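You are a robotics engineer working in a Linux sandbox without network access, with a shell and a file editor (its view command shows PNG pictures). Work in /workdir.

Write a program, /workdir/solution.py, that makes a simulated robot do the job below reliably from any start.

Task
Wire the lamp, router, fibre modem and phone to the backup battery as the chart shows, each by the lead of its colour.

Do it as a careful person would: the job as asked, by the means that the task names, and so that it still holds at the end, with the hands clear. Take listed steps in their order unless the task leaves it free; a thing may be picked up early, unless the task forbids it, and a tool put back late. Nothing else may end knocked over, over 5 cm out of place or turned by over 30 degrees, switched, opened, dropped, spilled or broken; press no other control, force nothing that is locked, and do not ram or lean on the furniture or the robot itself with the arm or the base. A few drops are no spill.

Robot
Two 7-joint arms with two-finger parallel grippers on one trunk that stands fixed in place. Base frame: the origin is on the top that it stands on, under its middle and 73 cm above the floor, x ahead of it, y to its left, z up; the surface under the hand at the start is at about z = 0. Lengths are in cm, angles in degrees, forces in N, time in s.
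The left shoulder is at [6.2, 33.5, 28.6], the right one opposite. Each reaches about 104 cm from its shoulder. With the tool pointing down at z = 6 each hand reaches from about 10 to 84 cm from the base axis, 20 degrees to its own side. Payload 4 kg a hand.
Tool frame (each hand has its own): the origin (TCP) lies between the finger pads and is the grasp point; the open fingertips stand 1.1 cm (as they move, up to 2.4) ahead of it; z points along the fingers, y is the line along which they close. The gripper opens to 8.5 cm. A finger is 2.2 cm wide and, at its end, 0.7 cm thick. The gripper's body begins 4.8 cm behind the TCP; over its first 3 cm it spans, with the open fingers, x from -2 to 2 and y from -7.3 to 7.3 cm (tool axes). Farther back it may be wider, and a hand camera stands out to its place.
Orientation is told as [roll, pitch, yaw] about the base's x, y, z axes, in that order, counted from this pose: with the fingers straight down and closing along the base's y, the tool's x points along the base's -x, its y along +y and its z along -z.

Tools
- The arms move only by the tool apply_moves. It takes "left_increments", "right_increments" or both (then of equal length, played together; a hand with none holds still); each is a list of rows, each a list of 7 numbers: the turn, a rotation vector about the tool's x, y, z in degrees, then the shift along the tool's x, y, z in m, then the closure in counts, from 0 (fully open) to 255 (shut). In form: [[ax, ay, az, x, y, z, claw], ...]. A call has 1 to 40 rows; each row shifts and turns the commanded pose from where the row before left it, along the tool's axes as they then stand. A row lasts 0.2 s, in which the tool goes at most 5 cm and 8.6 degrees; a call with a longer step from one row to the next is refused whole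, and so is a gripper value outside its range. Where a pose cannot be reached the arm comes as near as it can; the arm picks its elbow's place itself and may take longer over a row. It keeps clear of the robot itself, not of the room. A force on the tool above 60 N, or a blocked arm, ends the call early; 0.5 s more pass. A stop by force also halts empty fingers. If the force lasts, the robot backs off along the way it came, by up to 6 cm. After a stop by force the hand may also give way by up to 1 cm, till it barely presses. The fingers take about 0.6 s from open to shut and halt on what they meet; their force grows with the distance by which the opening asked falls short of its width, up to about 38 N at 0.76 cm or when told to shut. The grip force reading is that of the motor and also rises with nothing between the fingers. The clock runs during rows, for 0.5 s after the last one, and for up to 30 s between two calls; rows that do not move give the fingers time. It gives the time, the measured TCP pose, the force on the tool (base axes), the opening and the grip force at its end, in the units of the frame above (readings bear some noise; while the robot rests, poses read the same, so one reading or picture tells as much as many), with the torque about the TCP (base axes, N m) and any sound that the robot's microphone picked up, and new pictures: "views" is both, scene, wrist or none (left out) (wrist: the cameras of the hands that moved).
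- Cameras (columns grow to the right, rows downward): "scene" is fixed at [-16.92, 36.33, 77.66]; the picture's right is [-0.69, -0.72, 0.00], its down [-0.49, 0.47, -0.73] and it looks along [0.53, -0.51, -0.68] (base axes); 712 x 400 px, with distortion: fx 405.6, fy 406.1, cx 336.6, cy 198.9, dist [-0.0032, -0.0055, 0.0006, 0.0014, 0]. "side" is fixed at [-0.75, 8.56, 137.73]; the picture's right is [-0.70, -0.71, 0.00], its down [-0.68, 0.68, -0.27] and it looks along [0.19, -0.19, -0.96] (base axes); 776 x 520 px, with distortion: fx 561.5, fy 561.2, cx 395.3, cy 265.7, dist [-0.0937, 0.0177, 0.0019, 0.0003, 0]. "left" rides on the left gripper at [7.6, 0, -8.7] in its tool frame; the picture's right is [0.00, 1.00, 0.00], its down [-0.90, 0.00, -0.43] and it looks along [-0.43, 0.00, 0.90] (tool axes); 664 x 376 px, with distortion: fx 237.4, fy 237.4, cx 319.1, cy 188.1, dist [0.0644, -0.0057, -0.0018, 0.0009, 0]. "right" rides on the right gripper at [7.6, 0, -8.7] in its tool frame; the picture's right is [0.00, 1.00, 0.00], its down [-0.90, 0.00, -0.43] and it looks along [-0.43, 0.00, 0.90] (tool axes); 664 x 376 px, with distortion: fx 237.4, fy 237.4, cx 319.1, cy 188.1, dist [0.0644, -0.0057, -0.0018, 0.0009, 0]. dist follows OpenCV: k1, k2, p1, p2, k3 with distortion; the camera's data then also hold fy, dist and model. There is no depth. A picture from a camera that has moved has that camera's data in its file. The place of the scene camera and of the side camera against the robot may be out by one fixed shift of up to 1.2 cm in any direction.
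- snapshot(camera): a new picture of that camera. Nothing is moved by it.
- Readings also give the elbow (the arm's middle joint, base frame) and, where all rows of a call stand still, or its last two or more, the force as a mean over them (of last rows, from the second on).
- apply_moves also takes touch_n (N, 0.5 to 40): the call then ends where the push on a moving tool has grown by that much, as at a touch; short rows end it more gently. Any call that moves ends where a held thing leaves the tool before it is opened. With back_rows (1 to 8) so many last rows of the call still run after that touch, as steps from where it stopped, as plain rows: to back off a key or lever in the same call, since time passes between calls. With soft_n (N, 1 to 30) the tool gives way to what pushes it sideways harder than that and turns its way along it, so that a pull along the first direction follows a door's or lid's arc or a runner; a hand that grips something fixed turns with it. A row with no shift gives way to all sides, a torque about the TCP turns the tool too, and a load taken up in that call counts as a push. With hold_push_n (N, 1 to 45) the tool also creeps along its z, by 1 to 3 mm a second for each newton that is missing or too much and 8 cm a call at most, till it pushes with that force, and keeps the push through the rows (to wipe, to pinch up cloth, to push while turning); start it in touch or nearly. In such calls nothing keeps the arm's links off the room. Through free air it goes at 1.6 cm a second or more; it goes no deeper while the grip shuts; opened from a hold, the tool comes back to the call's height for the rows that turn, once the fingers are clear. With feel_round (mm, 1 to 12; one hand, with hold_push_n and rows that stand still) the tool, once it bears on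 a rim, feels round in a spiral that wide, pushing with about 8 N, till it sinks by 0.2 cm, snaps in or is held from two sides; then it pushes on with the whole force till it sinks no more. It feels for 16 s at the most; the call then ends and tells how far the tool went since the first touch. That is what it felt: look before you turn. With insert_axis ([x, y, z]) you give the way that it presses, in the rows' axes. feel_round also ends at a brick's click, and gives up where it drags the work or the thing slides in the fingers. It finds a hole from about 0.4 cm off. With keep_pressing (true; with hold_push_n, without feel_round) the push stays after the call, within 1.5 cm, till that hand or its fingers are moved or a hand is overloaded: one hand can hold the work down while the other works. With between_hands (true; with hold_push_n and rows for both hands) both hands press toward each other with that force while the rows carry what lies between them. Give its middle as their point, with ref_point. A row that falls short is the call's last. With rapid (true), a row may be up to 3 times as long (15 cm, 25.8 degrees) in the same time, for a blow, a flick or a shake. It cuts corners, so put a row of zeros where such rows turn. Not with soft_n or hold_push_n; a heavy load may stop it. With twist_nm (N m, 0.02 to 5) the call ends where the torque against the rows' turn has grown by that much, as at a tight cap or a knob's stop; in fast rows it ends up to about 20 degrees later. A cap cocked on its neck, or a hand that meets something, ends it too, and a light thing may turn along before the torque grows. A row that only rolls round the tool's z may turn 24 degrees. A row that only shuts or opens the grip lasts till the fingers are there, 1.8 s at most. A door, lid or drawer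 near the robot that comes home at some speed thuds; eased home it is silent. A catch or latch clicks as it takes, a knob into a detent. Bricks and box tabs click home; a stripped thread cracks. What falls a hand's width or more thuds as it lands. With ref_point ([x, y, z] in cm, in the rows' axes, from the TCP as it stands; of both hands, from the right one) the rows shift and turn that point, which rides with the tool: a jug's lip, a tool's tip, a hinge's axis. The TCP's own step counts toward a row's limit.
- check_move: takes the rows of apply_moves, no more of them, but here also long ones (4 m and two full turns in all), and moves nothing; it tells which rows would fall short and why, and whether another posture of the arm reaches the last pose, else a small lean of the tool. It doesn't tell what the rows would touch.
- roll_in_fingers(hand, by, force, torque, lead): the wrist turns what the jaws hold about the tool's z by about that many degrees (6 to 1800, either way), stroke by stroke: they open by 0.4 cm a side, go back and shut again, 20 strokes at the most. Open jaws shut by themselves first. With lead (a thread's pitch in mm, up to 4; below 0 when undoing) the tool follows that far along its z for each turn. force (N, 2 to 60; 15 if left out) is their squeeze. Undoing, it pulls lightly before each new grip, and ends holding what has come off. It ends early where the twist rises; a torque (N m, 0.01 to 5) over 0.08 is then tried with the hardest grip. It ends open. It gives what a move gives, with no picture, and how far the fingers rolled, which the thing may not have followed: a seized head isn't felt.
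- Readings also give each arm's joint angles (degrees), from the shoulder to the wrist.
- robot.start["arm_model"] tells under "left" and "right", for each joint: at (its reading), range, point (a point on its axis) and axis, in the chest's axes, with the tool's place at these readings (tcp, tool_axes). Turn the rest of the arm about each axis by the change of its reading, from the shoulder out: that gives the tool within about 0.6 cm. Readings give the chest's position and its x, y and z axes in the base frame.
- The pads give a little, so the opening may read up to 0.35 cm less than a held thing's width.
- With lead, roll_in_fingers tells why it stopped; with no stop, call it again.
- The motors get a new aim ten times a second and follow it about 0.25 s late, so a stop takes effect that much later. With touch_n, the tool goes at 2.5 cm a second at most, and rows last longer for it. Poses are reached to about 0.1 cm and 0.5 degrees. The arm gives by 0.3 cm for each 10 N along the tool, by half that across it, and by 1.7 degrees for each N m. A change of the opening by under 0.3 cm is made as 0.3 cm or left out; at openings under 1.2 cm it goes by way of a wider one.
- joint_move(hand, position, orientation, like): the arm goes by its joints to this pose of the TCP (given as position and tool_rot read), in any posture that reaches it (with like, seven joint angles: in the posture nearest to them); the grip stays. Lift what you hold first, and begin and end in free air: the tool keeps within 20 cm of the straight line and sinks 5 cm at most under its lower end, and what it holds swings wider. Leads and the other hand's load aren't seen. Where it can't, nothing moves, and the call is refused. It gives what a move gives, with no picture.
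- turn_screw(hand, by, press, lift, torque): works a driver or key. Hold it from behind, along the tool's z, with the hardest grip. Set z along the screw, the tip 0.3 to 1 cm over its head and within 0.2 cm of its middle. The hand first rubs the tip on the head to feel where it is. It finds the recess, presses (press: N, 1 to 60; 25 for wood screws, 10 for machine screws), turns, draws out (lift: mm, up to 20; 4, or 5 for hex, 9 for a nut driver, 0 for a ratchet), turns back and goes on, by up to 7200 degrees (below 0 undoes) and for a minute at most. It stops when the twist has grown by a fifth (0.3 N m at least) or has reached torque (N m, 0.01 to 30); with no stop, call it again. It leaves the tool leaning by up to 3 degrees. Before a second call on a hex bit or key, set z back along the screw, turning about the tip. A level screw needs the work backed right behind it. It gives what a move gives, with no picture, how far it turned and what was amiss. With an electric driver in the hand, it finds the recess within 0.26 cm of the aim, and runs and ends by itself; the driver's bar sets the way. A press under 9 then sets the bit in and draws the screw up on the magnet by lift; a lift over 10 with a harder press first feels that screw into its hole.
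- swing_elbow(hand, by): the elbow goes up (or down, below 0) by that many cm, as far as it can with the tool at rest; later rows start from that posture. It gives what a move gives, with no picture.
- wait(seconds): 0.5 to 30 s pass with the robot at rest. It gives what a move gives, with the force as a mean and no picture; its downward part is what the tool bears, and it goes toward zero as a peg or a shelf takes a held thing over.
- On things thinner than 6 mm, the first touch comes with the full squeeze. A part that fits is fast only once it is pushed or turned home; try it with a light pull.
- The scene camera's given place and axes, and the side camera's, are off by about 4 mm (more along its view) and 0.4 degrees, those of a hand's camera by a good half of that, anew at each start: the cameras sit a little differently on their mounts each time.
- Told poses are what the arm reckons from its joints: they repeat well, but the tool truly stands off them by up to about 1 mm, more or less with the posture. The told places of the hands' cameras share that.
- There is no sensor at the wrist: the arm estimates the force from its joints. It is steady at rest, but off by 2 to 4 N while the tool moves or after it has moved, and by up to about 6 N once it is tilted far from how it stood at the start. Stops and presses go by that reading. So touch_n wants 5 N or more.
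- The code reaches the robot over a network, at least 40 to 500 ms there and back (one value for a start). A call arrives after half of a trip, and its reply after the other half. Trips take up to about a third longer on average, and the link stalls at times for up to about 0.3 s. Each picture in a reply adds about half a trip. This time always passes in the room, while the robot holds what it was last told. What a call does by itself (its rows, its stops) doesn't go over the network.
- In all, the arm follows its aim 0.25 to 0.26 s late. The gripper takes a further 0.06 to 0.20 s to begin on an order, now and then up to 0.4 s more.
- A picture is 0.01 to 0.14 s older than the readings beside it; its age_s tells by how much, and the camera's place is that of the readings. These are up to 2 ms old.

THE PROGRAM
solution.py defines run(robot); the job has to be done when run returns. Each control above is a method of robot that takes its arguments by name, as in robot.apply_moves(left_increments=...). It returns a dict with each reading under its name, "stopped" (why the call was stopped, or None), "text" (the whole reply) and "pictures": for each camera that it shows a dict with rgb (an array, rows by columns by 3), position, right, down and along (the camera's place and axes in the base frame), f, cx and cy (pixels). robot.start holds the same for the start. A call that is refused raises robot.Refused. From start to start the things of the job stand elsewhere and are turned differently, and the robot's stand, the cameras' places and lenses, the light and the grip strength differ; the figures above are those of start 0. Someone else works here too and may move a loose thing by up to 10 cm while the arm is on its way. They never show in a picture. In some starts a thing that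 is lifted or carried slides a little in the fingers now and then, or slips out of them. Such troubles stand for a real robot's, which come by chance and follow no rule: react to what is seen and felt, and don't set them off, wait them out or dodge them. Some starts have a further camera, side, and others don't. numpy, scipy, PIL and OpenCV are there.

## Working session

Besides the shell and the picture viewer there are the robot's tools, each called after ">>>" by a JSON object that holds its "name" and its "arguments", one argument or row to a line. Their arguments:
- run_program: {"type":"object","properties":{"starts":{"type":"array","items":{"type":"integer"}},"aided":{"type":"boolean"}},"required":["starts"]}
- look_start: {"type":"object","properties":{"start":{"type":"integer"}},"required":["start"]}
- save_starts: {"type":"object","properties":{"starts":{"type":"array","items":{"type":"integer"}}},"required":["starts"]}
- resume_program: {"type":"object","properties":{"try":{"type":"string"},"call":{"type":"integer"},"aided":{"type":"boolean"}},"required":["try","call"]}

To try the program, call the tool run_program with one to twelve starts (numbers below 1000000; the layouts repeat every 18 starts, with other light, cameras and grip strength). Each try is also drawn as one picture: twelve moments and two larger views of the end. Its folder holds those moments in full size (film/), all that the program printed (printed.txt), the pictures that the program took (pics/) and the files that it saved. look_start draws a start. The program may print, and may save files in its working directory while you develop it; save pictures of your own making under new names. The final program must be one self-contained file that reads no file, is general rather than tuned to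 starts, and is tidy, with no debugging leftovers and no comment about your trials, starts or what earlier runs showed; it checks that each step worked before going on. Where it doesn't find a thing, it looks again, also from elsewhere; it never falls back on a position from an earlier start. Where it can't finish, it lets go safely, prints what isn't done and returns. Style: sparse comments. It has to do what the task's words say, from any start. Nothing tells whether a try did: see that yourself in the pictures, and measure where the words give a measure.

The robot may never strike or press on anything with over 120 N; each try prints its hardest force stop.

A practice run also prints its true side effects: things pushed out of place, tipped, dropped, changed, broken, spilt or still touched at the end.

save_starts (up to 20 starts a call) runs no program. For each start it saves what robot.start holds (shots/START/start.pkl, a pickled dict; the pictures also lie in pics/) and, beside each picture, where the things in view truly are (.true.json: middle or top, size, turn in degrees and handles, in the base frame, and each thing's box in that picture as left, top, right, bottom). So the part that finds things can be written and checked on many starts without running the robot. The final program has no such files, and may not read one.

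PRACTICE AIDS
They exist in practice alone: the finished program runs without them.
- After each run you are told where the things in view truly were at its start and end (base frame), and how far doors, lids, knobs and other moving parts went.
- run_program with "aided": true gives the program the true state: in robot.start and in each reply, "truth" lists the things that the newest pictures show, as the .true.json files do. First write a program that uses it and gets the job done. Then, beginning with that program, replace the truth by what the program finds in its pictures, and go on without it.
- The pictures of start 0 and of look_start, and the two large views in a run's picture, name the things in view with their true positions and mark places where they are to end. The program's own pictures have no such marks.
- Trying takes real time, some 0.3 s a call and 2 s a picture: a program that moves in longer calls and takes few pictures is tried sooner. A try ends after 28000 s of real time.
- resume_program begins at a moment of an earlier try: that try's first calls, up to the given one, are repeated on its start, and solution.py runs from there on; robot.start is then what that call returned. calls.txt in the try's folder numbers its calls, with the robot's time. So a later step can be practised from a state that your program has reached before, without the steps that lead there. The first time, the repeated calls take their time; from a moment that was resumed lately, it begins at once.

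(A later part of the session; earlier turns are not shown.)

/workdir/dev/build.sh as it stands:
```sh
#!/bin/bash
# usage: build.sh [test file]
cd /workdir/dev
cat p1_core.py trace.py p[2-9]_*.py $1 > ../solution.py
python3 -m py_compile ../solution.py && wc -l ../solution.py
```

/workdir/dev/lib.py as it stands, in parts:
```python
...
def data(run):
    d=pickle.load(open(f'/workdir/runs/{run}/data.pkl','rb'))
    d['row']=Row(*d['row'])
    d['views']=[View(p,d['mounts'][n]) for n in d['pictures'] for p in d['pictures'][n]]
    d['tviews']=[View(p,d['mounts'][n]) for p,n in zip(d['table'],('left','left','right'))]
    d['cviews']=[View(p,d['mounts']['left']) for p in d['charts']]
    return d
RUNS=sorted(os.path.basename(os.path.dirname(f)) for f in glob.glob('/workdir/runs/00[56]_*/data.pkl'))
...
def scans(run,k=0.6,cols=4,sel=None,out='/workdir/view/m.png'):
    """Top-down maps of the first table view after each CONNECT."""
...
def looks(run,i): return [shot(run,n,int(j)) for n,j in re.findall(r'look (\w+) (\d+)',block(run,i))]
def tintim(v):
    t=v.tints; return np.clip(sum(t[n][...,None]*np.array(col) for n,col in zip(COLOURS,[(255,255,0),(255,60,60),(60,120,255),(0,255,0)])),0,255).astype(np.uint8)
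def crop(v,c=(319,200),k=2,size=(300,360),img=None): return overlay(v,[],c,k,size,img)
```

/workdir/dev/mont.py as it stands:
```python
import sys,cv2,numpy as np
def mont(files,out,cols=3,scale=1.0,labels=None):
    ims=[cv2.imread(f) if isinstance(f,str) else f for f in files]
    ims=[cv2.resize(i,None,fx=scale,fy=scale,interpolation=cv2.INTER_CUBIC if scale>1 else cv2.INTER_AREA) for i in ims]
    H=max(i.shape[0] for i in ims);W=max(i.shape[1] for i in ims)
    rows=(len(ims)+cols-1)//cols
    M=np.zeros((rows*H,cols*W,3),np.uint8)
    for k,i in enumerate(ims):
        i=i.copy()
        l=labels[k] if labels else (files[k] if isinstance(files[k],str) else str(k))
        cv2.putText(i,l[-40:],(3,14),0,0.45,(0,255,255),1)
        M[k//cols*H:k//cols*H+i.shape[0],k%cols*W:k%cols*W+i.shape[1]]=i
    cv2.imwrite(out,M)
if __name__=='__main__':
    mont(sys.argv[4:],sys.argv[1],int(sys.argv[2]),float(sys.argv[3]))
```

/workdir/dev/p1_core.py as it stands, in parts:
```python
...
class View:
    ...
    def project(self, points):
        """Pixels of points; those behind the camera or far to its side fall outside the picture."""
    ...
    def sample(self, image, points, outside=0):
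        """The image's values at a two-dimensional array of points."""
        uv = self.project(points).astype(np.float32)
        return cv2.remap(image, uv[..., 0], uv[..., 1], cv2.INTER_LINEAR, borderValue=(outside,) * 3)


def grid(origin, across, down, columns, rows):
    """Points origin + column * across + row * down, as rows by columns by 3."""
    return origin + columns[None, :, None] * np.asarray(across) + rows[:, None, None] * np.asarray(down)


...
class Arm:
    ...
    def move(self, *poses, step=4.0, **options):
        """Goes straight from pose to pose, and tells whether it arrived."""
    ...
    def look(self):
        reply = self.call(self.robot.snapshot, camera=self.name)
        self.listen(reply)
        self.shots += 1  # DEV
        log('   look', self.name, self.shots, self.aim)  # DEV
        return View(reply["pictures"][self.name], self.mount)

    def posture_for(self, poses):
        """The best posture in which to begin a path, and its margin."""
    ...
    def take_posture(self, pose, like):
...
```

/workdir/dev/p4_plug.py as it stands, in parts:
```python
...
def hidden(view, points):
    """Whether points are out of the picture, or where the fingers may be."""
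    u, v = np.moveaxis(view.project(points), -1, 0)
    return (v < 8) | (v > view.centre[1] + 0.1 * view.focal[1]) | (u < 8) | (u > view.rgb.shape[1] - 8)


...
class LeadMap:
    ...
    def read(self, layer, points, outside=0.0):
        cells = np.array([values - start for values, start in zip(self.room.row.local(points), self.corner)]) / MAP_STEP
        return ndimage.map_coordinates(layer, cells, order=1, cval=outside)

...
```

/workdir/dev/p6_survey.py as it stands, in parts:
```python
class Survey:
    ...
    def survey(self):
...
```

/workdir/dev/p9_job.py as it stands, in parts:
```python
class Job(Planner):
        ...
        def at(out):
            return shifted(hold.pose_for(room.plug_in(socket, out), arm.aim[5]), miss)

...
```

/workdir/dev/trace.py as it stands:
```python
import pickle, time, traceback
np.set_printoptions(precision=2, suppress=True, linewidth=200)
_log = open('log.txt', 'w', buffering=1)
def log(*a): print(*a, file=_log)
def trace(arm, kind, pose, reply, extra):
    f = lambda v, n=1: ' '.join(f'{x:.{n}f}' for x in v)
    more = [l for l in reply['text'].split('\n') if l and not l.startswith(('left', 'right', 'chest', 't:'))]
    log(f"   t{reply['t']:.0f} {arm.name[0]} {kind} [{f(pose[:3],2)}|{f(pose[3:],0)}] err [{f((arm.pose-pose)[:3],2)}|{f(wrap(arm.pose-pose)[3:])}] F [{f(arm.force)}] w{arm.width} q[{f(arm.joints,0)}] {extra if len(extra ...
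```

>>> {"name": "run_program", "arguments": {
  "starts": [0,13,3,9,1,4,6,7]
}}

```text
start 0: the program ran to its end; ended at 1599 s after 744 calls; force stops 11, the hardest at 85 N; side effects: none; picture: runs/012_start0/film.png
truly, at the start (base frame, cm): yellow lead middle [24.5, -41.9, 0.4]; yellow plug middle [30.6, -25.7, 0.8], turned -118.0 degrees; yellow plug middle [34.7, -29.6, 0.8], turned -106.0 degrees; red lead middle [29.3, 6.4, 0.3]; red plug middle [27.3, -10.1, 0.8], turned 94.0 degrees; red plug middle [32.5, -10.0, 0.8], turned 84.0 degrees; blue lead middle [35.7, 12.7, 0.3]; blue plug middle [31.0, -2.9, 0.8], turned -147.0 degrees; blue plug middle [36.1, -3.9, 0.8], turned 68.0 degrees; green lead middle [24.2, -33.9, 0.3]; green plug middle [14.6, -20.1, 0.8], turned 146.0 degrees; green plug middle [19.3, -18.0, 0.8], turned 171.0 degrees
truly, at the end (base frame, cm): yellow lead middle [27.7, -12.9, 1.9]; yellow plug middle [31.4, 4.4, 1.2], turned -166.0 degrees; yellow plug middle [39.8, -20.0, 3.5], turned -62.0 degrees; red lead middle [30.2, -2.4, 3.4]; red plug middle [40.0, -10.0, 3.5], turned -90.0 degrees; red plug middle [39.7, 9.0, 3.4], turned -134.0 degrees; blue lead middle [28.4, -12.5, 2.5]; blue plug middle [39.9, -33.5, 3.5], turned 129.0 degrees; blue plug middle [39.9, -5.0, 3.5], turned 116.0 degrees; green lead middle [29.5, -26.8, 2.8]; green plug middle [39.8, -14.9, 3.6], turned -109.0 degrees; green plug middle [39.8, -48.4, 3.4], turned 9.0 degrees
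Not done: the yellow lead is not plugged into its device; the green lead is not plugged into the battery

start 13: the program ran to its end; ended at 983 s after 516 calls; force stops 2, the hardest at 74 N; side effects: none; picture: runs/012_start13/film.png
truly, at the start (base frame, cm): yellow lead middle [33.8, -28.1, 0.4]; yellow plug middle [32.8, -11.5, 0.8], turned 165.0 degrees; yellow plug middle [37.9, -12.0, 0.8], turned 89.0 degrees; red lead middle [14.8, 10.1, 0.3]; red plug middle [20.0, -5.8, 0.8], turned 119.0 degrees; red plug middle [24.6, -3.4, 0.8], turned 116.0 degrees; blue lead middle [25.8, 23.4, 0.3]; blue plug middle [32.5, 8.1, 0.8], turned 145.0 degrees; blue plug middle [36.8, 10.9, 0.8], turned 140.0 degrees; green lead middle [30.0, -31.6, 0.4]; green plug middle [21.5, -16.8, 0.8], turned 137.0 degrees; green plug middle [25.1, -16.3, 0.8], turned -118.0 degrees
truly, at the end (base frame, cm): yellow lead middle [29.9, 4.3, 1.9]; yellow plug middle [40.0, 29.5, 3.5], turned 24.0 degrees; yellow plug middle [39.9, -15.0, 3.4], turned 12.0 degrees; red lead middle [28.8, -1.9, 2.5]; red plug middle [39.9, -5.0, 3.5], turned 99.0 degrees; red plug middle [39.9, 14.0, 3.4], turned -166.0 degrees; blue lead middle [28.3, -8.0, 1.8]; blue plug middle [40.0, -28.5, 3.5], turned -90.0 degrees; blue plug middle [40.0, 0.0, 3.5], turned -163.0 degrees; green lead middle [31.1, -20.3, 2.0]; green plug middle [39.9, -10.0, 3.4], turned -5.0 degrees; green plug middle [39.9, -43.5, 3.4], turned 70.0 degrees
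All four leads are plugged in.

start 3: the program ran to its end; ended at 852 s after 414 calls; force stops 0; side effects: none; picture: runs/012_start3/film.png
truly, at the start (base frame, cm): yellow lead middle [33.0, -29.0, 0.3]; yellow plug middle [36.6, -12.6, 0.8], turned 159.0 degrees; yellow plug middle [41.4, -14.6, 0.8], turned 65.0 degrees; red lead middle [22.7, 27.1, 0.3]; red plug middle [26.0, 10.7, 0.8], turned 112.0 degrees; red plug middle [30.9, 12.5, 0.8], turned 109.0 degrees; blue lead middle [36.6, 12.6, 0.3]; blue plug middle [28.3, -0.8, 0.8], turned 60.0 degrees; blue plug middle [32.4, -4.0, 0.8], turned 63.0 degrees; green lead middle [27.0, -40.6, 0.4]; green plug middle [20.9, -24.6, 0.8], turned 94.0 degrees; green plug middle [25.6, -24.5, 0.8], turned -78.0 degrees
truly, at the end (base frame, cm): yellow lead middle [33.9, 7.5, 1.7]; yellow plug middle [45.0, 29.5, 3.5], turned 20.0 degrees; yellow plug middle [45.0, -15.0, 3.5], turned 105.0 degrees; red lead middle [33.8, -4.1, 1.3]; red plug middle [44.9, -5.0, 3.5], turned -132.0 degrees; red plug middle [45.0, 14.0, 3.5], turned 117.0 degrees; blue lead middle [30.0, -13.6, 1.3]; blue plug middle [44.9, -28.5, 3.6], turned 9.0 degrees; blue plug middle [45.0, 0.0, 3.5], turned -178.0 degrees; green lead middle [33.0, -24.8, 2.4]; green plug middle [44.9, -10.0, 3.5], turned 84.0 degrees; green plug middle [45.0, -43.5, 3.5], turned 52.0 degrees
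All four leads are plugged in.

start 9: the program ran to its end; ended at 837 s after 397 calls; force stops 0; side effects: none; picture: runs/012_start9/film.png
truly, at the start (base frame, cm): yellow lead middle [27.6, -37.8, 0.3]; yellow plug middle [32.6, -20.9, 0.8], turned 47.0 degrees; yellow plug middle [36.6, -25.5, 0.8], turned -171.0 degrees; red lead middle [34.5, 5.2, 0.3]; red plug middle [36.4, -6.2, 0.8], turned 41.0 degrees; red plug middle [40.6, -9.2, 0.8], turned 66.0 degrees; blue lead middle [39.4, 21.9, 0.3]; blue plug middle [35.8, 7.0, 0.8], turned 59.0 degrees; blue plug middle [40.5, 4.8, 0.8], turned 81.0 degrees; green lead middle [24.9, -38.1, 0.5]; green plug middle [23.1, -21.5, 0.8], turned 52.0 degrees; green plug middle [28.3, -21.9, 0.8], turned -88.0 degrees
truly, at the end (base frame, cm): yellow lead middle [33.7, 7.2, 1.4]; yellow plug middle [45.0, 29.5, 3.5], turned -16.0 degrees; yellow plug middle [45.0, -15.0, 3.5], turned 53.0 degrees; red lead middle [32.0, 3.3, 1.2]; red plug middle [45.0, -5.0, 3.5], turned -123.0 degrees; red plug middle [45.0, 14.0, 3.5], turned 56.0 degrees; blue lead middle [32.1, -15.9, 2.0]; blue plug middle [45.0, -28.5, 3.5], turned -67.0 degrees; blue plug middle [44.9, -0.1, 3.5], turned 86.0 degrees; green lead middle [31.0, -26.9, 1.0]; green plug middle [44.9, -10.0, 3.4], turned 12.0 degrees; green plug middle [45.0, -43.5, 3.5], turned 50.0 degrees
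All four leads are plugged in.

start 1: the program ran to its end; ended at 778 s after 387 calls; force stops 0; side effects: none; picture: runs/012_start1/film.png
truly, at the start (base frame, cm): yellow lead middle [26.5, -38.5, 0.4]; yellow plug middle [31.0, -21.8, 0.8], turned -108.0 degrees; yellow plug middle [35.1, -25.0, 0.8], turned -97.0 degrees; red lead middle [26.9, 13.4, 0.3]; red plug middle [19.1, -1.2, 0.8], turned 132.0 degrees; red plug middle [23.9, -3.1, 0.8], turned 84.0 degrees; blue lead middle [30.6, 27.0, 0.4]; blue plug middle [31.3, 10.5, 0.8], turned -67.0 degrees; blue plug middle [36.4, 11.2, 0.8], turned 106.0 degrees; green lead middle [25.7, -35.3, 0.4]; green plug middle [20.6, -19.6, 0.8], turned 146.0 degrees; green plug middle [25.8, -18.6, 0.8], turned 152.0 degrees
truly, at the end (base frame, cm): yellow lead middle [29.8, 7.4, 1.9]; yellow plug middle [40.0, 29.5, 3.5], turned 64.0 degrees; yellow plug middle [39.9, -14.9, 3.5], turned 4.0 degrees; red lead middle [25.1, 4.3, 1.2]; red plug middle [40.0, -5.0, 3.5], turned -169.0 degrees; red plug middle [39.9, 13.9, 3.5], turned 73.0 degrees; blue lead middle [29.7, -12.9, 2.3]; blue plug middle [40.0, -28.5, 3.5], turned -62.0 degrees; blue plug middle [40.0, 0.0, 3.5], turned 91.0 degrees; green lead middle [25.9, -26.9, 1.2]; green plug middle [40.0, -10.0, 3.5], turned 34.0 degrees; green plug middle [40.0, -43.5, 3.5], turned 17.0 degrees
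All four leads are plugged in.

start 4: the program ran to its end; ended at 925 s after 399 calls; force stops 0; side effects: none; picture: runs/012_start4/film.png
truly, at the start (base frame, cm): yellow lead middle [35.9, -32.9, 0.3]; yellow plug middle [30.5, -17.1, 0.8], turned 127.0 degrees; yellow plug middle [35.6, -16.2, 0.8], turned 92.0 degrees; red lead middle [27.1, 22.4, 0.3]; red plug middle [19.9, 7.4, 0.8], turned 79.0 degrees; red plug middle [24.9, 5.9, 0.8], turned 75.0 degrees; blue lead middle [21.6, 9.2, 0.4]; blue plug middle [27.6, -6.2, 0.8], turned 144.0 degrees; blue plug middle [32.1, -3.5, 0.8], turned 108.0 degrees; green lead middle [17.9, -46.1, 0.3]; green plug middle [19.3, -29.4, 0.8], turned 53.0 degrees; green plug middle [24.3, -30.6, 0.8], turned 73.0 degrees
truly, at the end (base frame, cm): yellow lead middle [30.6, -0.7, 1.5]; yellow plug middle [39.9, 24.4, 3.5], turned -87.0 degrees; yellow plug middle [40.0, -20.0, 3.5], turned 69.0 degrees; red lead middle [28.8, -8.0, 1.8]; red plug middle [39.9, -10.1, 3.5], turned 172.0 degrees; red plug middle [40.0, 9.0, 3.5], turned 153.0 degrees; blue lead middle [25.1, -19.0, 1.2]; blue plug middle [40.0, -33.5, 3.5], turned 105.0 degrees; blue plug middle [40.0, -5.0, 3.5], turned -173.0 degrees; green lead middle [25.9, -31.5, 1.1]; green plug middle [40.0, -15.0, 3.5], turned 40.0 degrees; green plug middle [39.9, -48.5, 3.5], turned -80.0 degrees
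All four leads are plugged in.

start 6: the program ran to its end; ended at 815 s after 374 calls; force stops 0; side effects: none; picture: runs/012_start6/film.png
truly, at the start (base frame, cm): yellow lead middle [31.5, -44.4, 0.3]; yellow plug middle [26.6, -28.5, 0.8], turned 126.0 degrees; yellow plug middle [31.7, -27.7, 0.8], turned 91.0 degrees; red lead middle [8.2, 14.5, 0.3]; red plug middle [14.3, -1.0, 0.8], turned 122.0 degrees; red plug middle [18.8, 1.6, 0.8], turned 119.0 degrees; blue lead middle [32.0, 8.7, 0.3]; blue plug middle [25.9, -5.8, 0.8], turned 70.0 degrees; blue plug middle [30.5, -8.3, 0.8], turned 73.0 degrees; green lead middle [17.5, -36.2, 0.3]; green plug middle [12.3, -20.4, 0.8], turned 76.0 degrees; green plug middle [17.4, -19.5, 0.8], turned 96.0 degrees
truly, at the end (base frame, cm): yellow lead middle [30.3, -0.7, 2.2]; yellow plug middle [39.9, 24.4, 3.5], turned -90.0 degrees; yellow plug middle [40.0, -20.0, 3.5], turned 5.0 degrees; red lead middle [25.1, -3.7, 1.1]; red plug middle [39.9, -10.0, 3.4], turned -114.0 degrees; red plug middle [40.0, 9.0, 3.5], turned -156.0 degrees; blue lead middle [28.2, -16.5, 2.4]; blue plug middle [39.9, -33.5, 3.4], turned 1.0 degrees; blue plug middle [40.0, -5.0, 3.5], turned 162.0 degrees; green lead middle [30.9, -31.6, 1.7]; green plug middle [40.0, -15.0, 3.5], turned -69.0 degrees; green plug middle [40.0, -48.5, 3.5], turned -70.0 degrees
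All four leads are plugged in.

start 7: the program ran to its end; ended at 657 s after 298 calls; force stops 0; side effects: none; picture: runs/012_start7/film.png
truly, at the start (base frame, cm): yellow lead middle [38.3, -34.5, 0.3]; yellow plug middle [33.1, -18.7, 0.8], turned 135.0 degrees; yellow plug middle [38.3, -17.8, 0.8], turned 91.0 degrees; red lead middle [11.7, 4.8, 0.3]; red plug middle [20.1, -9.7, 0.8], turned 131.0 degrees; red plug middle [24.1, -6.4, 0.8], turned 128.0 degrees; blue lead middle [36.9, 17.2, 0.3]; blue plug middle [30.7, 1.7, 0.8], turned 100.0 degrees; blue plug middle [35.8, 0.5, 0.8], turned 95.0 degrees; green lead middle [29.4, -22.1, 0.3]; green plug middle [33.0, -7.6, 0.8], turned 78.0 degrees; green plug middle [38.2, -7.8, 0.8], turned 62.0 degrees
truly, at the end (base frame, cm): yellow lead middle [35.0, 4.6, 2.0]; yellow plug middle [45.0, 29.5, 3.5], turned 47.0 degrees; yellow plug middle [45.0, -15.0, 3.5], turned 18.0 degrees; red lead middle [29.2, 3.8, 1.1]; red plug middle [45.0, -5.0, 3.5], turned 177.0 degrees; red plug middle [45.0, 14.0, 3.5], turned 174.0 degrees; blue lead middle [32.3, -9.9, 1.6]; blue plug middle [45.0, -28.5, 3.5], turned -162.0 degrees; blue plug middle [45.0, 0.0, 3.5], turned 131.0 degrees; green lead middle [32.3, -23.3, 1.1]; green plug middle [45.0, -10.0, 3.5], turned -20.0 degrees; green plug middle [45.0, -43.5, 3.5], turned -37.0 degrees
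All four leads are plugged in.
```

```bash
cd /workdir; python3 dev/rep.py 012 0 13 | sed -E 's/ (g|ih|T)-?[0-9.][-0-9.,*f]*//g; s/the force on the tool passed its limit at/LIMIT/; s/\(the readings are.*//' | cut -c1-140; python3 dev/rep.py 012 3 9 1 4 6 7 -b | sed -E 's/ (g|ih|T)-?[0-9.][-0-9.,*f]*//g' | cut -c1-150;  python3 - <<'E'
exec(open('/workdir/dev/lib.py').read())
scans('012_start0',0.6,4,range(0,20))
E
```

```text
== start 0 L 0 [] t 1599 Not done: the yellow lead is not plugged into its device; the green lead is not plugged into the battery
0 b0 direct R (36,-4,-101) l11b14 P28:.09* S.01
1 y3 direct R (35,-30,74) l8 P28:.07* S.05
2 direct R (19,-18,116) l11b14 FELT-.24,.03,.03 P28:.13* S-.03
3 direct L (15,-20,117) l11 FELT-.60,.08,.04 P28:-.03* S.05
4 r5 direct R (33,-10,-89) l11 P28:-.20 S.17 P40:.15* S-.09f0.92
5 r1 direct R (27,-7,-88) l11 P28:.02* S.01
6 y4 move R (36,-17,67) l0b-24^ !! the fingers did not close on the yellow lead alone
7 y9 tug_other L (33,-19,53) l-15T !! SNAG row 3
8 !! SNAG row 1
9 y9 tug_other L (30,-23,52) l0 !! the green lead is not where it was
10 y9 tug_other L (31,-21,50) l0 !! the green lead is not where it was
11 y9 tug_other L (29,-24,55) l0 !! the green lead is not where it was
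12 b6 direct R (31,-3,-65) l8^ P28:.02* S-.07
13 y9 tug_other R (32,-19,56) l0 !! SNAG row 1
14 y9 tug_other L (33,-19,47) l-15T !! the green lead is not where it was
15 y9 tug_other L (31,-22,44) l0 !! SNAG row 3
16 y9 tug_other L (32,-17,59) l0 !! the green lead is not where it was
17 y9 tug_other L (32,-17,59) l0 !! the green lead is not where it was
18 y4 tug R (34,-24,68) l30b14 !! SNAG row 1
19 y4 tug L (21,-32,-30) l0T !! SNAG row 7
20 !! the left hand could not rise
21 <pop> y4 direct L (34,-32,-23) l11^ !! SNAG row 11 I5 S.03 I0 S.03 I1 S.07 I2 S-1.23f0.00 I3 S.21 I6 S-.15 I7 S.01
22 direct R (35,-9,-6) l11 z1.07 p-9 !! the green plug is not held with its pin ahead
23 direct R (34,-12,-13) l11 z1.19 p-16 P28:-.03* S-1.23f0.41 I2 S-1.23f0.83
24 !! stopped in row 6 (right hand): LIMIT 73 N 
25 !! stopped in row 3 (right hand): LIMIT 81 N 
26 !! stopped in row 3 (right hand): LIMIT 79 N 
27 !! stopped in row 3 (right hand): LIMIT 80 N 
28 !! stopped in row 3 (right hand): LIMIT 84 N 
29 !! stopped in row 3 (right hand): LIMIT 85 N 
30 !! stopped in row 3 (right hand): LIMIT 76 N 
31 !! stopped in row 3 (right hand): LIMIT 80 N 
32 <pop> tug L (23,-17,64) l30T 18.6s !! the right arm did not reach its posture I7 !! the right hand could not rise I6 !! stopped in row 7 
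33 tug L (35,-15,-7) l0 !! SNAG row 13 I3 S.01 I6 S.01 I7 S.13
34 r1 tug R (32,-12,-117) l0
35 r1 direct R (26,3,-69) l11^ z1.10 p5 FELT-.66,-.01,-.32 P28:-.53 S.67 P40:-.47 S.59 P40:-.37 S.53 !! the red plug would not go home I1 S-
36 r1 direct R (33,-8,-21) l11 z1.06 p12 P28:.06* S-.01
37 tug L (38,-15,1) l-15T !! the fingers did not close on the green lead alone
38 tug L (35,-15,-25) l0 !! SNAG row 12
39 tug L (35,-15,-27) l0 !! SNAG row 11
== start 13 L 13 ['SURVEY the chart could not be matched to the labels'] t 983 All four leads are plugged in.
0 y3 direct L (38,-12,84) l11b-20 P28:.24* S-.01
1 b0 direct L (37,11,-57) l11b7 P28:-.07* S-.07
2 direct R (25,-16,113) l11b7 P28:.01* S-.01
3 direct L (21,-17,109) l11 P28:.19* S-.01
4 r5 direct L (25,-3,-62) l11 FELT-.48,.03,-.10 P28:-.42 S.57 P40:-.14 S.31 P40:.01* S.09
5 r1 direct L (20,-6,-63) l11 P28:.05* S.01
6 y4 direct L (34,-7,71) l8 P28:.14* S-.05
7 b6 direct L (34,6,3) l11 !! the blue plug is not held with its pin ahead
8 b6 direct L (26,0,7) l11^ !! the blue plug is not held with its pin ahead
9 !! stopped in row 6 (left hand): LIMIT 62 N 
10 !! stopped in row 4 (left hand): LIMIT 74 N 
11 b6 direct L (24,-4,-13) l11^ !! SNAG row 3
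12 b6 direct L (26,-6,-16) l11^ !! SNAG row 3
13 b6 direct L (28,-9,-6) l11^ !! the blue plug is not held with its pin ahead
14 b6 direct L (31,-6,-9) l11^ !! SNAG row 5
15 b6 direct L (34,-18,-36) l11^ z1.14 p11 FELT-.66,-.02,.06 P28:-.10* S-.03 I4 S.23 P28:.10 S.01 I5 S.09 I0 S.01 I1 S.09 I2 S.13 I3 S.29 P2
== start 1 L 1 [] t 778 All four leads are plugged in.
6 y4 direct L (31,-20,34) l8^ !! SNAG row 6
8 b6 direct L (35,11,4) l11^ !! a finger met something beside the blue plug
9 b6 direct L (35,11,0) l11^ !! the blue plug is not where it was
10 b6 move L (35,11,0) l-15T^
11 b6 direct L (28,-9,-35) l11 z1.40 p24 FELT-.51,-.02,.04 P28:-.00* S-.09 I4 S.07 I5 S.01 I0 S-.09 I1 S.01 I2 S-.07 I3 S-.01 I6 S-.11 I7 S-.03
== start 3 L 3 [] t 852 All four leads are plugged in.
6 y4 direct L (37,-13,64) l11^ !! SNAG row 6
7 y4 tug L (29,-9,11) l0
8 y4 direct L (23,-3,13) l11 P28:-.34 S.53 P40:.05* S.27 I4 S.25 P28:-.23 S.11 P40:-.18 S.03
9 b6 direct R (28,-1,-124) l11^ !! a finger met something beside the blue plug
10 b6 direct R (28,-1,236) l11^ z0.91 p14 !! SNAG row 14
11 b6 direct R (39,-20,-46) l11 z0.85 p5 FELT-.49,-.02,.14 P28:-.00* S-.21 I7 S-.01 I6 S-.17 I3 S-.03 I2 S.13 I1 S-.01 I0 S-.01 I5 S-.07 I4 S.13
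== start 4 L 4 [] t 925 All four leads are plugged in.
3 move L (19,-30,77) l0
7 y4 tug L (30,-22,88) l0
9 b6 direct R (29,-8,-34) l8^ !! SNAG row 7
10 b6 tug L (22,-17,-13) l0T
11 b6 direct R (28,-26,53) l8b20 P28:.04* S-.05 I7 S.01 I6 S-.07 I3 S.07 I2 S.03 I1 S-.05 I0 S.01 I5 S-.03 I4 S.07
== start 6 L 6 [] t 815 All four leads are plugged in.
7 b6 direct R (26,-6,-117) l8^ !! a finger met something beside the blue plug
8 b6 direct R (26,-6,-116) l8^ !! the fingers did not close on the blue lead alone
9 b6 tug R (28,-3,-114) l0
10 b6 direct R (19,14,-140) l8 z1.05 p3 FELT-.40,.01,.13 P28:.09* S-.01 I7 S-.13 I6 S-.03 I3 S-.03 I2 S.05 I1 S.11 I0 S.01 I5 S-.01 I4 S.03
== start 7 L 7 [] t 657 All four leads are plugged in.
7 b6 direct R (31,1,-81) l11^ P28:-.03* S-.07 I7 S-.03 I6 S-.15 I3 S.05 I2 S.05 I1 S.05 I0 S.05 I5 S.03 I4 S-.01
== start 9 L 9 [] t 837 All four leads are plugged in.
0 r5 move L (41,-9,-126) l-15
6 r5 move R (38,-10,-133) l0^
9 b6 direct L (36,5,-67) l11 !! the blue plug is not where it was
10 b6 direct L (36,5,-67) l11 !! the blue plug is not where it was
11 b6 move L (36,5,-66) l0 z0.97 p-1
12 b6 direct L (28,-10,-32) l11 P28:-.02* S-.15 I4 S.13 I5 S-.03 I0 S-.05 I1 S.03 I2 S.11 I3 S-.01 I6 S-.19 I7 S-.13
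```

View /workdir/view/m.png

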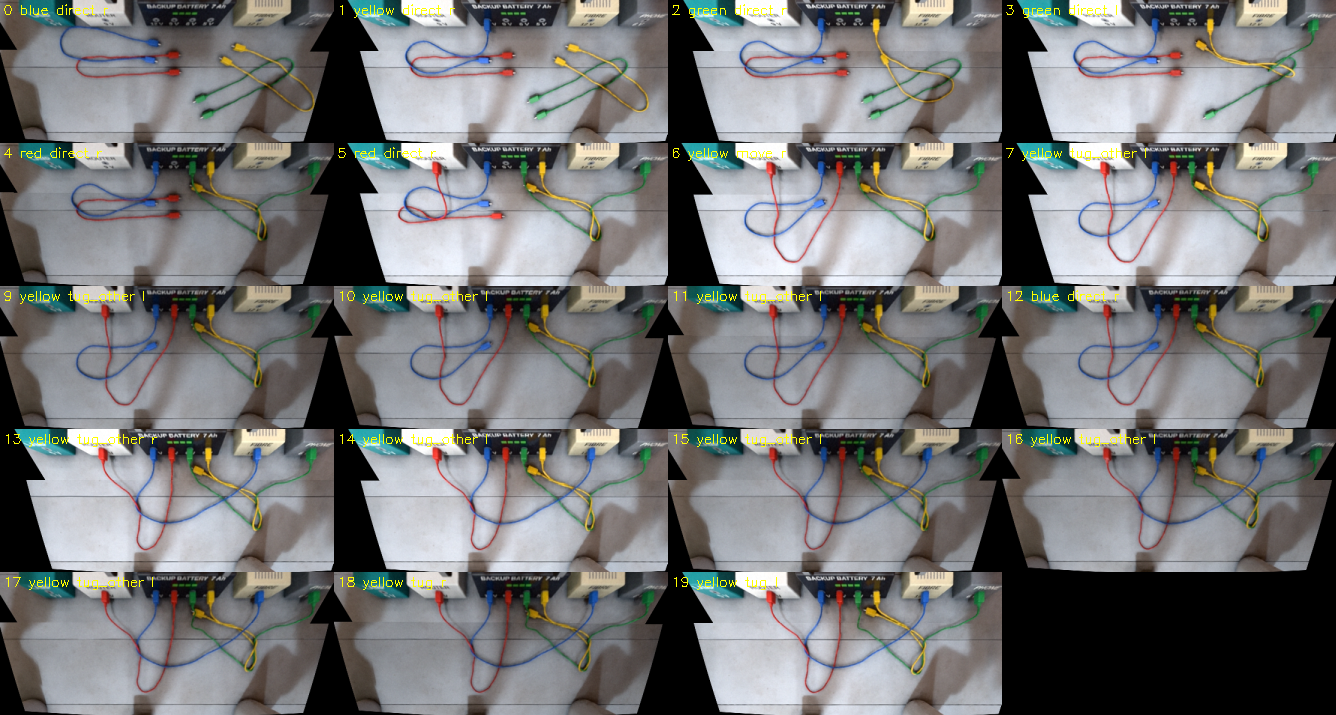

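```bash
cd /workdir; python3 - <<'E'
exec(open('/workdir/dev/lib.py').read())
print(RUNS)
seen={}
for r in RUNS: seen[int(r.split('start')[1])%18]=r
ims=[];labels=[]
for n in sorted(seen):
    d=data(seen[n]); row=d['row']
    P=grid(row.at(0,0,0.4),-row.along,-row.inward,np.arange(-48,48,0.22),np.arange(-1,40,0.22))
    vs=d['tviews']
    best=np.argmin([np.linalg.norm(P-v.position,axis=-1)+100*hidden(v,P) for v in vs],0)
    im=np.zeros(P.shape,np.float32)
    for k,v in enumerate(vs): im[best==k]=v.sample(tintim(v),P)[best==k]
    im=im[...,::-1].astype(np.uint8).copy()
    for a in (37,21.5,7.5,2.5,-2.5,-7.5,-21,-36): cv2.circle(im,(int((48-a)/0.22),4),2,(255,255,255),-1)
    for b in (13,25): cv2.line(im,(0,int((b+1)/0.22)),(im.shape[1],int((b+1)/0.22)),(60,60,60),1)
    ims.append(im); labels.append(f'{n} x{row.middle[0]:.0f} y{row.middle[1]:.0f}')
mont(ims,'/workdir/view/m.png',3,1.0,labels)
E
```

```text
['005_start0', '005_start1', '005_start3', '006_start13', '006_start14', '006_start15', '006_start2', '006_start4', '006_start5', '006_start7', '006_start8', '006_start9']
```

View /workdir/view/m.png

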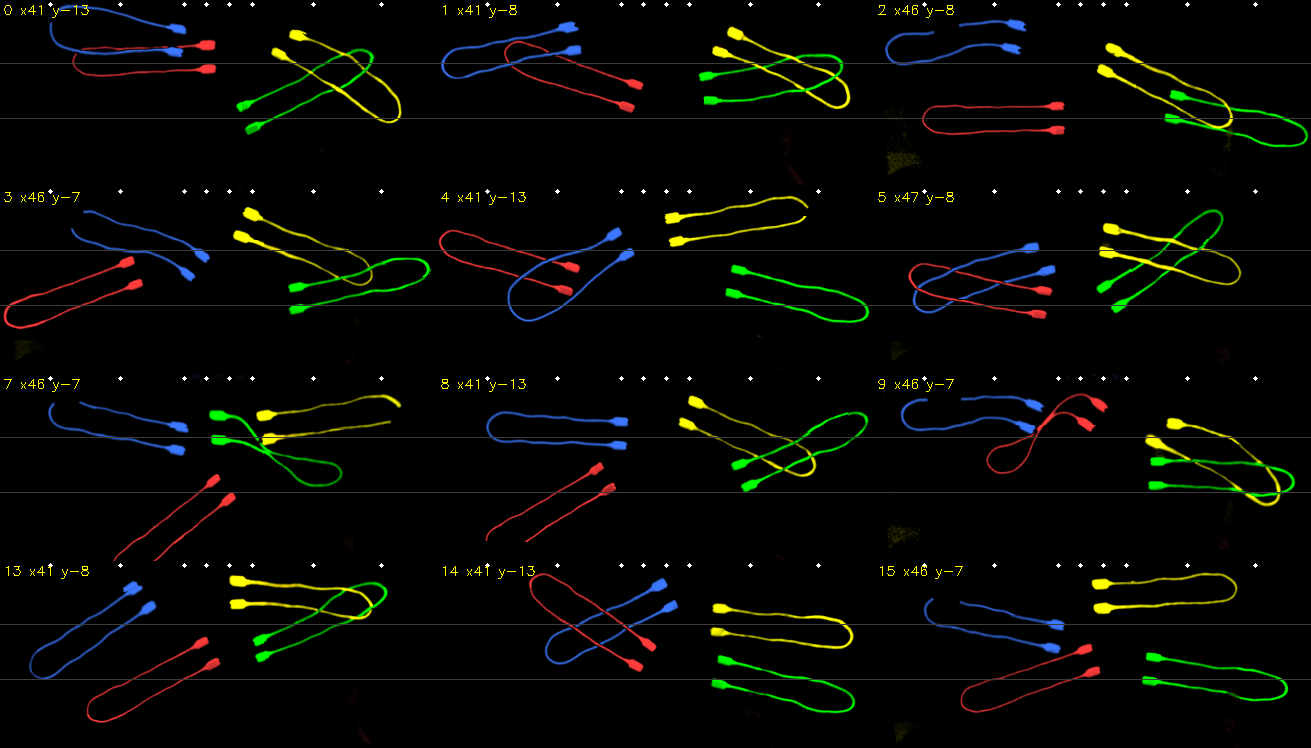

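```bash
cd /workdir; python3 - <<'E'
exec(open('/workdir/dev/lib.py').read())
seen={}
for r in RUNS: seen[int(r.split('start')[1])%18]=r
ims=[];labels=[]
for n,(b,a) in [(0,(14,-27)),(1,(15,-25)),(2,(23,-24)),(3,(16,-18)),(5,(14,-14)),(8,(17,-18)),(9,(20,-33)),(13,(9,-25)),(0,(11,24)),(1,(11,26)),(4,(17,22)),(5,(20,32)),(14,(14,19)),(7,(12,-8)),(9,(11,12))]:
    d=data(seen[n]); row=d['row']
    P=grid(row.at(b,a,0.4),-row.along,-row.inward,np.arange(-11,11,0.085),np.arange(-9,9,0.085))
    v=min(d['tviews'],key=lambda v:np.linalg.norm(row.at(b,a,0)-v.position)+100*hidden(v,P).mean())
    uv=v.project(P).astype(np.float32)
    im=cv2.remap(v.rgb,uv[...,0],uv[...,1],cv2.INTER_CUBIC).astype(np.float32)
    im=np.clip(im/np.median(im.reshape(-1,3),0)*150,0,255).astype(np.uint8)
    ims.append(im[...,::-1].copy()); labels.append(f'{n}')
mont(ims,'/workdir/view/m.png',5,1.0,labels)
E
```

```text
(no output)
```

View /workdir/view/m.png

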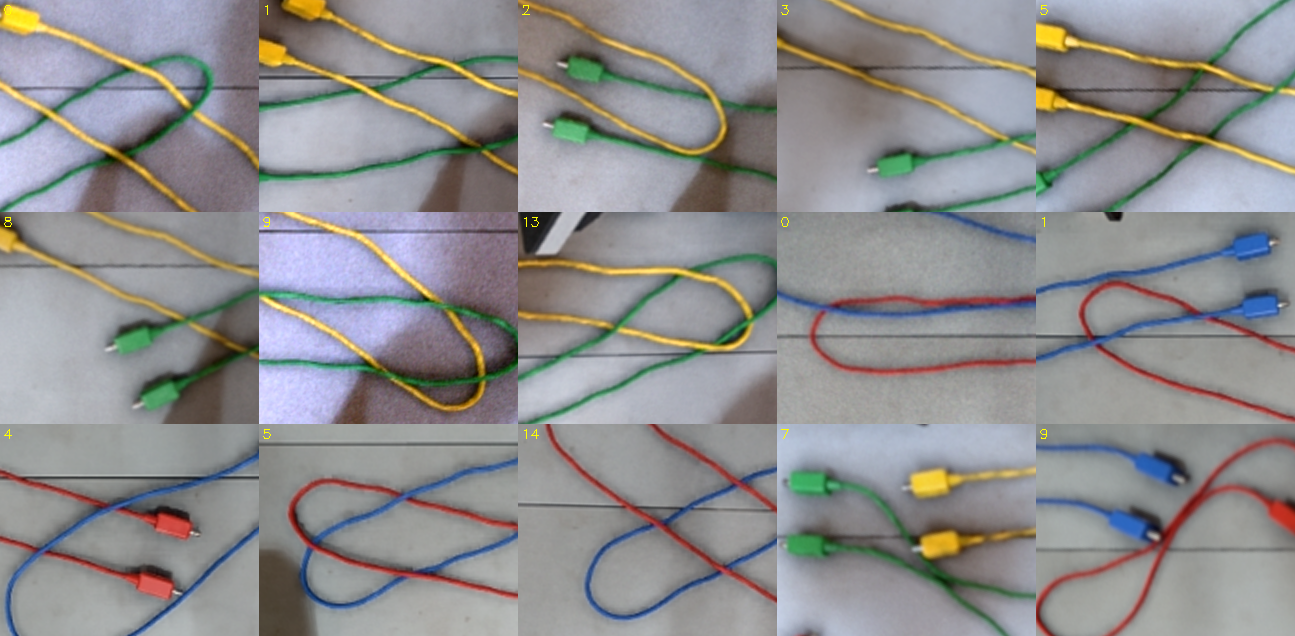

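```bash
cd /workdir; cat > dev/blk.py <<'E'
import sys,re
run=sys.argv[1]
B=open(f'/workdir/runs/{run}/log.txt').read().split('\nROUND')[1:]
for a in sys.argv[2:]:
    i,*r=a.split(':'); lines=[l for l in B[int(i)].split('\n') if l and not l.startswith(('   fits','plugs','CONNECT'))]
    if r: lines=lines[slice(*[int(x) if x else None for x in r])]
    print('-- round',i)
    for l in lines:
        l=re.sub(r' q\[.*?\]| ?.stops so far.*?N., ?|\[.stops so far.*?N.\]|\(the readings.*|\(\w+ hand\): the force on the tool|changed by as much as was asked.*','',l)
        l=re.sub(r'err \[-?0.0\d -?0.[01]\d -?0.[01]\d\|.*?\]','',l).replace("{'touch_n': ",'t').replace('}','').replace('stopped in row','STOP').replace(' play','').replace('0.0, ','0,')
        if l.startswith('   look'): l=l[:18]
        print(l.strip()[:170])
E
python3 dev/blk.py 012_start13 8:4 9 10 11:0:3; python3 dev/blk.py 012_start0 23:-14 24 25
```

```text
-- round 8
t659 l [23.93 1.88 12.00|-0 -11 3] err [0.31 0.29 -0.13|0.0 -0.1 0.2] F [4.9 3.8 -6.2] w2.77 t14
t660 l [28.39 -3.53 28.00|0 14 -0]  F [-0.3 -0.7 -0.3] w2.77
t662 l [28.36 -3.56 28.03|-0 14 -0]  F [-0.3 -0.8 -0.4] w8.51
look left 74 [2
-- round 9
t692 l [21.90 -3.33 12.00|0 -11 8] err [0.55 0.07 -0.25|0.5 -0.8 0.6] F [13.9 1.6 -8.5] w2.74 t14
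look failed the left hand fell short
t694 l [28.39 -3.53 28.00|0 14 20] err [1.92 1.15 -6.67|0.0 -12.2 -4.6] F [5.0 -1.1 -13.8] w2.74  ['STOP 6  passed its limit at 62 N
look failed STOP 6  passed its limit at 62 N
SETBACK STOP 6  passed its limit at 62 N
-- round 10
t695 l [28.39 -3.53 28.00|0 14 -0] err [3.41 0.79 -3.52|-0.3 -8.1 2.1] F [-2.4 -2.5 0.6] w2.77  ['STOP 4  passed its limit at 74 N
look failed STOP 4  passed its limit at 74 N
SETBACK STOP 4  passed its limit at 74 N
-- round 11
t696 l [28.39 -3.53 28.00|0 14 -0] err [0.18 0.14 -0.12|0.4 0.1 0.5] F [-0.8 -0.3 -0.1] w2.77
t698 l [28.46 -3.47 27.95|0 14 0] err [0.12 0.08 -0.09|0.2 0.1 0.3] F [-0.8 -0.4 0.0] w8.51
look left 80 [2
-- round 23
t1128 r [31.92 -12.62 12.00|0 -11 -10]  F [1.1 1.4 -6.5] w2.77 t14 ['stops so far: 1']
t1130 r [28.47 -16.53 28.00|0 14 -0]  F [2.8 0.7 0.1] w2.77  ['stops so far: 1']
t1132 r [28.46 -16.52 28.02|0 14 -0]  F [2.8 0.8 0.2] w8.51  ['stops so far: 1']
look right 76 [
t1133 r [31.47 -16.53 26.00|0 -2 -0]  F [1.6 0.4 -0.6] w8.51  ['stops so far: 1']
look right 77 [
plan direct right Plug([33.67, -12.46, 0.8, 0,0,-12.63] f1.00 s0.01) (11, 0, 0, 0.2, 0.1, 3.4) 0.0s socket 2
t1136 r [31.16 -11.90 13.00|-0 -11 -13]  F [1.9 1.1 -0.8] w3.46  ['stops so far: 1']
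look right 78 [
high Plug([33.89, -12.59, 0.8, 0,0,-14.28] f1.00 s0.00) [0. 0.]
t1138 r [33.38 -2.14 9.99|-0 -11 -13]  F [0.8 0.7 0.2] w3.46  ['stops so far: 1']
look right 79 [
t1140 r [31.20 -11.90 12.99|-0 -11 -13]  F [0.4 2.5 -0.5] w3.46  ['stops so far: 1']
t1143 r [32.69 -12.28 6.13|0 -11 -14]  F [1.1 1.4 2.1] w3.46 t10 ['stops so far: 1']
look right 80 [
low Plug([33.9, -12.65, 0.8, 0,0,-15.74] f0.98 s0.02) free Plug([33.6, -12.54, 1.19, -1.14, -15.8, -14.97] f1.00 s0.00)
t1146 r [31.53 -11.99 5.00|0 -27 -15]  F [1.0 2.0 0.8] w3.46 t10 ['stops so far: 1']
t1148 r [32.62 -12.28 2.77|0 -27 -15]  F [0.3 2.5 0.0] w3.46 t8 ['stops so far: 1']
t1149 r [32.62 -12.28 2.77|0 -27 -15]  F [0.3 2.1 0.4] w1.6  ['stops so far: 1']
look right 81 [
gripped [-0.49 -0.05  1.  ]
t1153 r [32.37 -12.17 6.62|-0 -11 -13]  F [1.7 0.3 -2.3] w1.6 t14 ['stops so far: 1']
t1156 r [34.60 -15.03 8.50|-0 -11 -0]  F [0.8 1.0 -2.2] w1.6 t14 ['stops so far: 1']
t1158 r [36.61 -15.03 5.30|-0 -11 -0]  F [0.4 0.0 0.6] w1.6 t14 ['stops so far: 1']
look right 82 [
inhand [ 0.01  0.21 -0.05  1.  ]
-- round 24
t1173 r [34.89 -15.01 12.00|-0 -11 0] err [-0.17 0.02 -0.03|-0.1 0.1 0.2] F [2.0 1.5 -2.3] w2.81 t14 ['stops so far: 1']
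t1176 r [28.47 -16.53 28.00|0 14 -0] err [1.59 0.48 -5.86|-1.4 -2.9 -0.9] F [8.2 5.1 -22.9] w2.81  ['STOP 6  passed its limit at 73 N
look failed STOP 6  passed its limit at 73 N
SETBACK STOP 6  passed its limit at 73 N
-- round 25
t1178 r [28.47 -16.53 28.00|0 14 -0] err [1.48 0.60 -5.67|-1.4 -0.6 -1.1] F [7.0 5.4 -24.1] w2.81  ['STOP 3  passed its limit at 81 N
look failed STOP 3  passed its limit at 81 N
SETBACK STOP 3  passed its limit at 81 N
```

```bash
cd /workdir; python3 - <<'E'
exec(open('/workdir/dev/lib.py').read())
vs=looks('012_start13',7)[-2:]+looks('012_start13',8)[-2:]+looks('012_start0',23)[-4:]
mont([crop(v,(319,190),1.5,(330,330)) for v in vs],'/workdir/view/m.png',4,1.0,[str(i) for i in range(8)])
E
```

```text
(no output)
```

View /workdir/view/m.png

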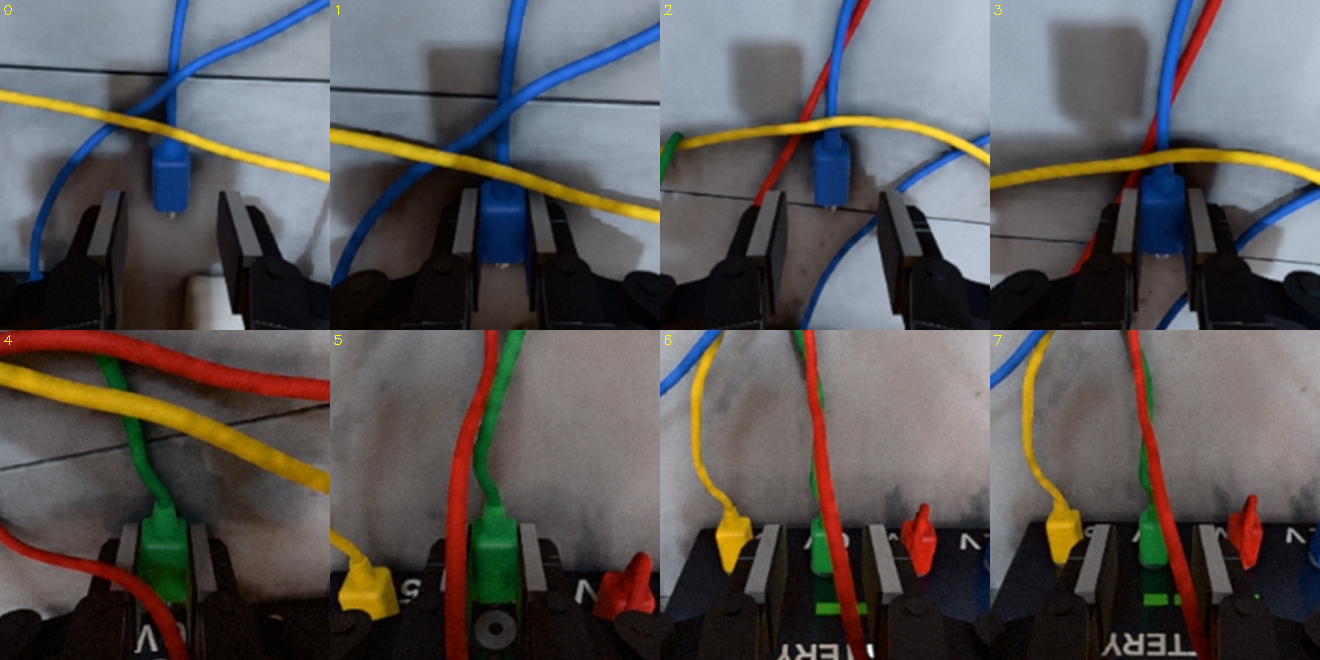

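```bash
cd /workdir; python3 dev/resume.py 012_start0 25 013567; cat >> dev/t_resume.py <<'E'
def _work(self):
    self.wiring = self.survey()
    arm, other = self.right, self.left
    arm.move(np.array([29, -14, 19, 0, 0, 0.]), touch_n=20)
    for pose in ([24, 16, 22, -60, 0, 0], [14, 10, 24, -55, -30, 0]):
        pose = np.array(pose, float)
        like, ease = other.posture_for([pose]); log(ease)
        try:
            other.take_posture(pose, like); other.look()
        except Setback as e: log(e)
    other.robot.snapshot(camera='scene'); other.robot.snapshot(camera='side'); arm.look()
    raise SystemExit
Job.work = _work
E
bash dev/build.sh t_resume.py
```

```text
1560 ../solution.py
call 539 t ('1176', 'r')
538 1172.9 s apply_moves
539 1175.6 s apply_moves
540 1177.6 s apply_moves

1573 ../solution.py
```

```bash
cd /workdir; sed -i 's/    raise SystemExit/    Arm.park = Job.recover = lambda self: None/; ' dev/t_resume.py; cat >> dev/t_resume.py <<'E'
Arm.park = Job.recover = lambda self: None
E
bash dev/build.sh t_resume.py
```

```text
1574 ../solution.py
```

>>> {"name": "resume_program", "arguments": {
  "try": "012_start0",
  "call": 539
}}

```text
start 0: the program crashed; ended at 1178 s after 1 calls; force stops 1, the hardest at 73 N; side effects: bk red lead is still touched; picture: runs/013_start0/film.png
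truly, at the start (base frame, cm): yellow lead middle [24.5, -41.9, 0.4]; yellow plug middle [30.6, -25.7, 0.8], turned -118.0 degrees; yellow plug middle [34.7, -29.6, 0.8], turned -106.0 degrees; red lead middle [29.3, 6.4, 0.3]; red plug middle [27.3, -10.1, 0.8], turned 94.0 degrees; red plug middle [32.5, -10.0, 0.8], turned 84.0 degrees; blue lead middle [35.7, 12.7, 0.3]; blue plug middle [31.0, -2.9, 0.8], turned -147.0 degrees; blue plug middle [36.1, -3.9, 0.8], turned 68.0 degrees; green lead middle [24.2, -33.9, 0.3]; green plug middle [14.6, -20.1, 0.8], turned 146.0 degrees; green plug middle [19.3, -18.0, 0.8], turned 171.0 degrees
truly, at the end (base frame, cm): yellow lead middle [26.7, -15.9, 3.1]; yellow plug middle [31.8, -0.6, 2.3], turned 148.0 degrees; yellow plug middle [39.9, -20.0, 3.4], turned -19.0 degrees; red lead middle [31.5, -5.7, 10.9]; red plug middle [39.8, -10.0, 3.7], turned -13.0 degrees; red plug middle [40.0, 9.0, 3.5], turned 91.0 degrees; blue lead middle [28.4, -12.4, 2.8]; blue plug middle [39.9, -33.4, 3.5], turned 125.0 degrees; blue plug middle [39.9, -5.0, 3.5], turned 110.0 degrees; green lead middle [28.8, -27.6, 3.2]; green plug middle [39.9, -15.0, 3.4], turned -5.0 degrees; green plug middle [39.8, -48.4, 3.5], turned -7.0 degrees
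Traceback (most recent call last):
  File "solution.py", line 1560, in run
    _run(robot)
    ~~~~^^^^^^^
  File "solution.py", line 1539, in run
    step()
    ~~~~^^
  File "solution.py", line 1569, in _work
    other.take_posture(pose, like); other.look()
    ~~~~~~~~~~~~~~~~~~^^^^^^^^^^^^
  File "solution.py", line 292, in take_posture
    orientation=wrap(pose[3:]).tolist(), like=like.tolist())
                                              ^^^^^^^^^^^
AttributeError: 'NoneType' object has no attribute 'tolist'
```

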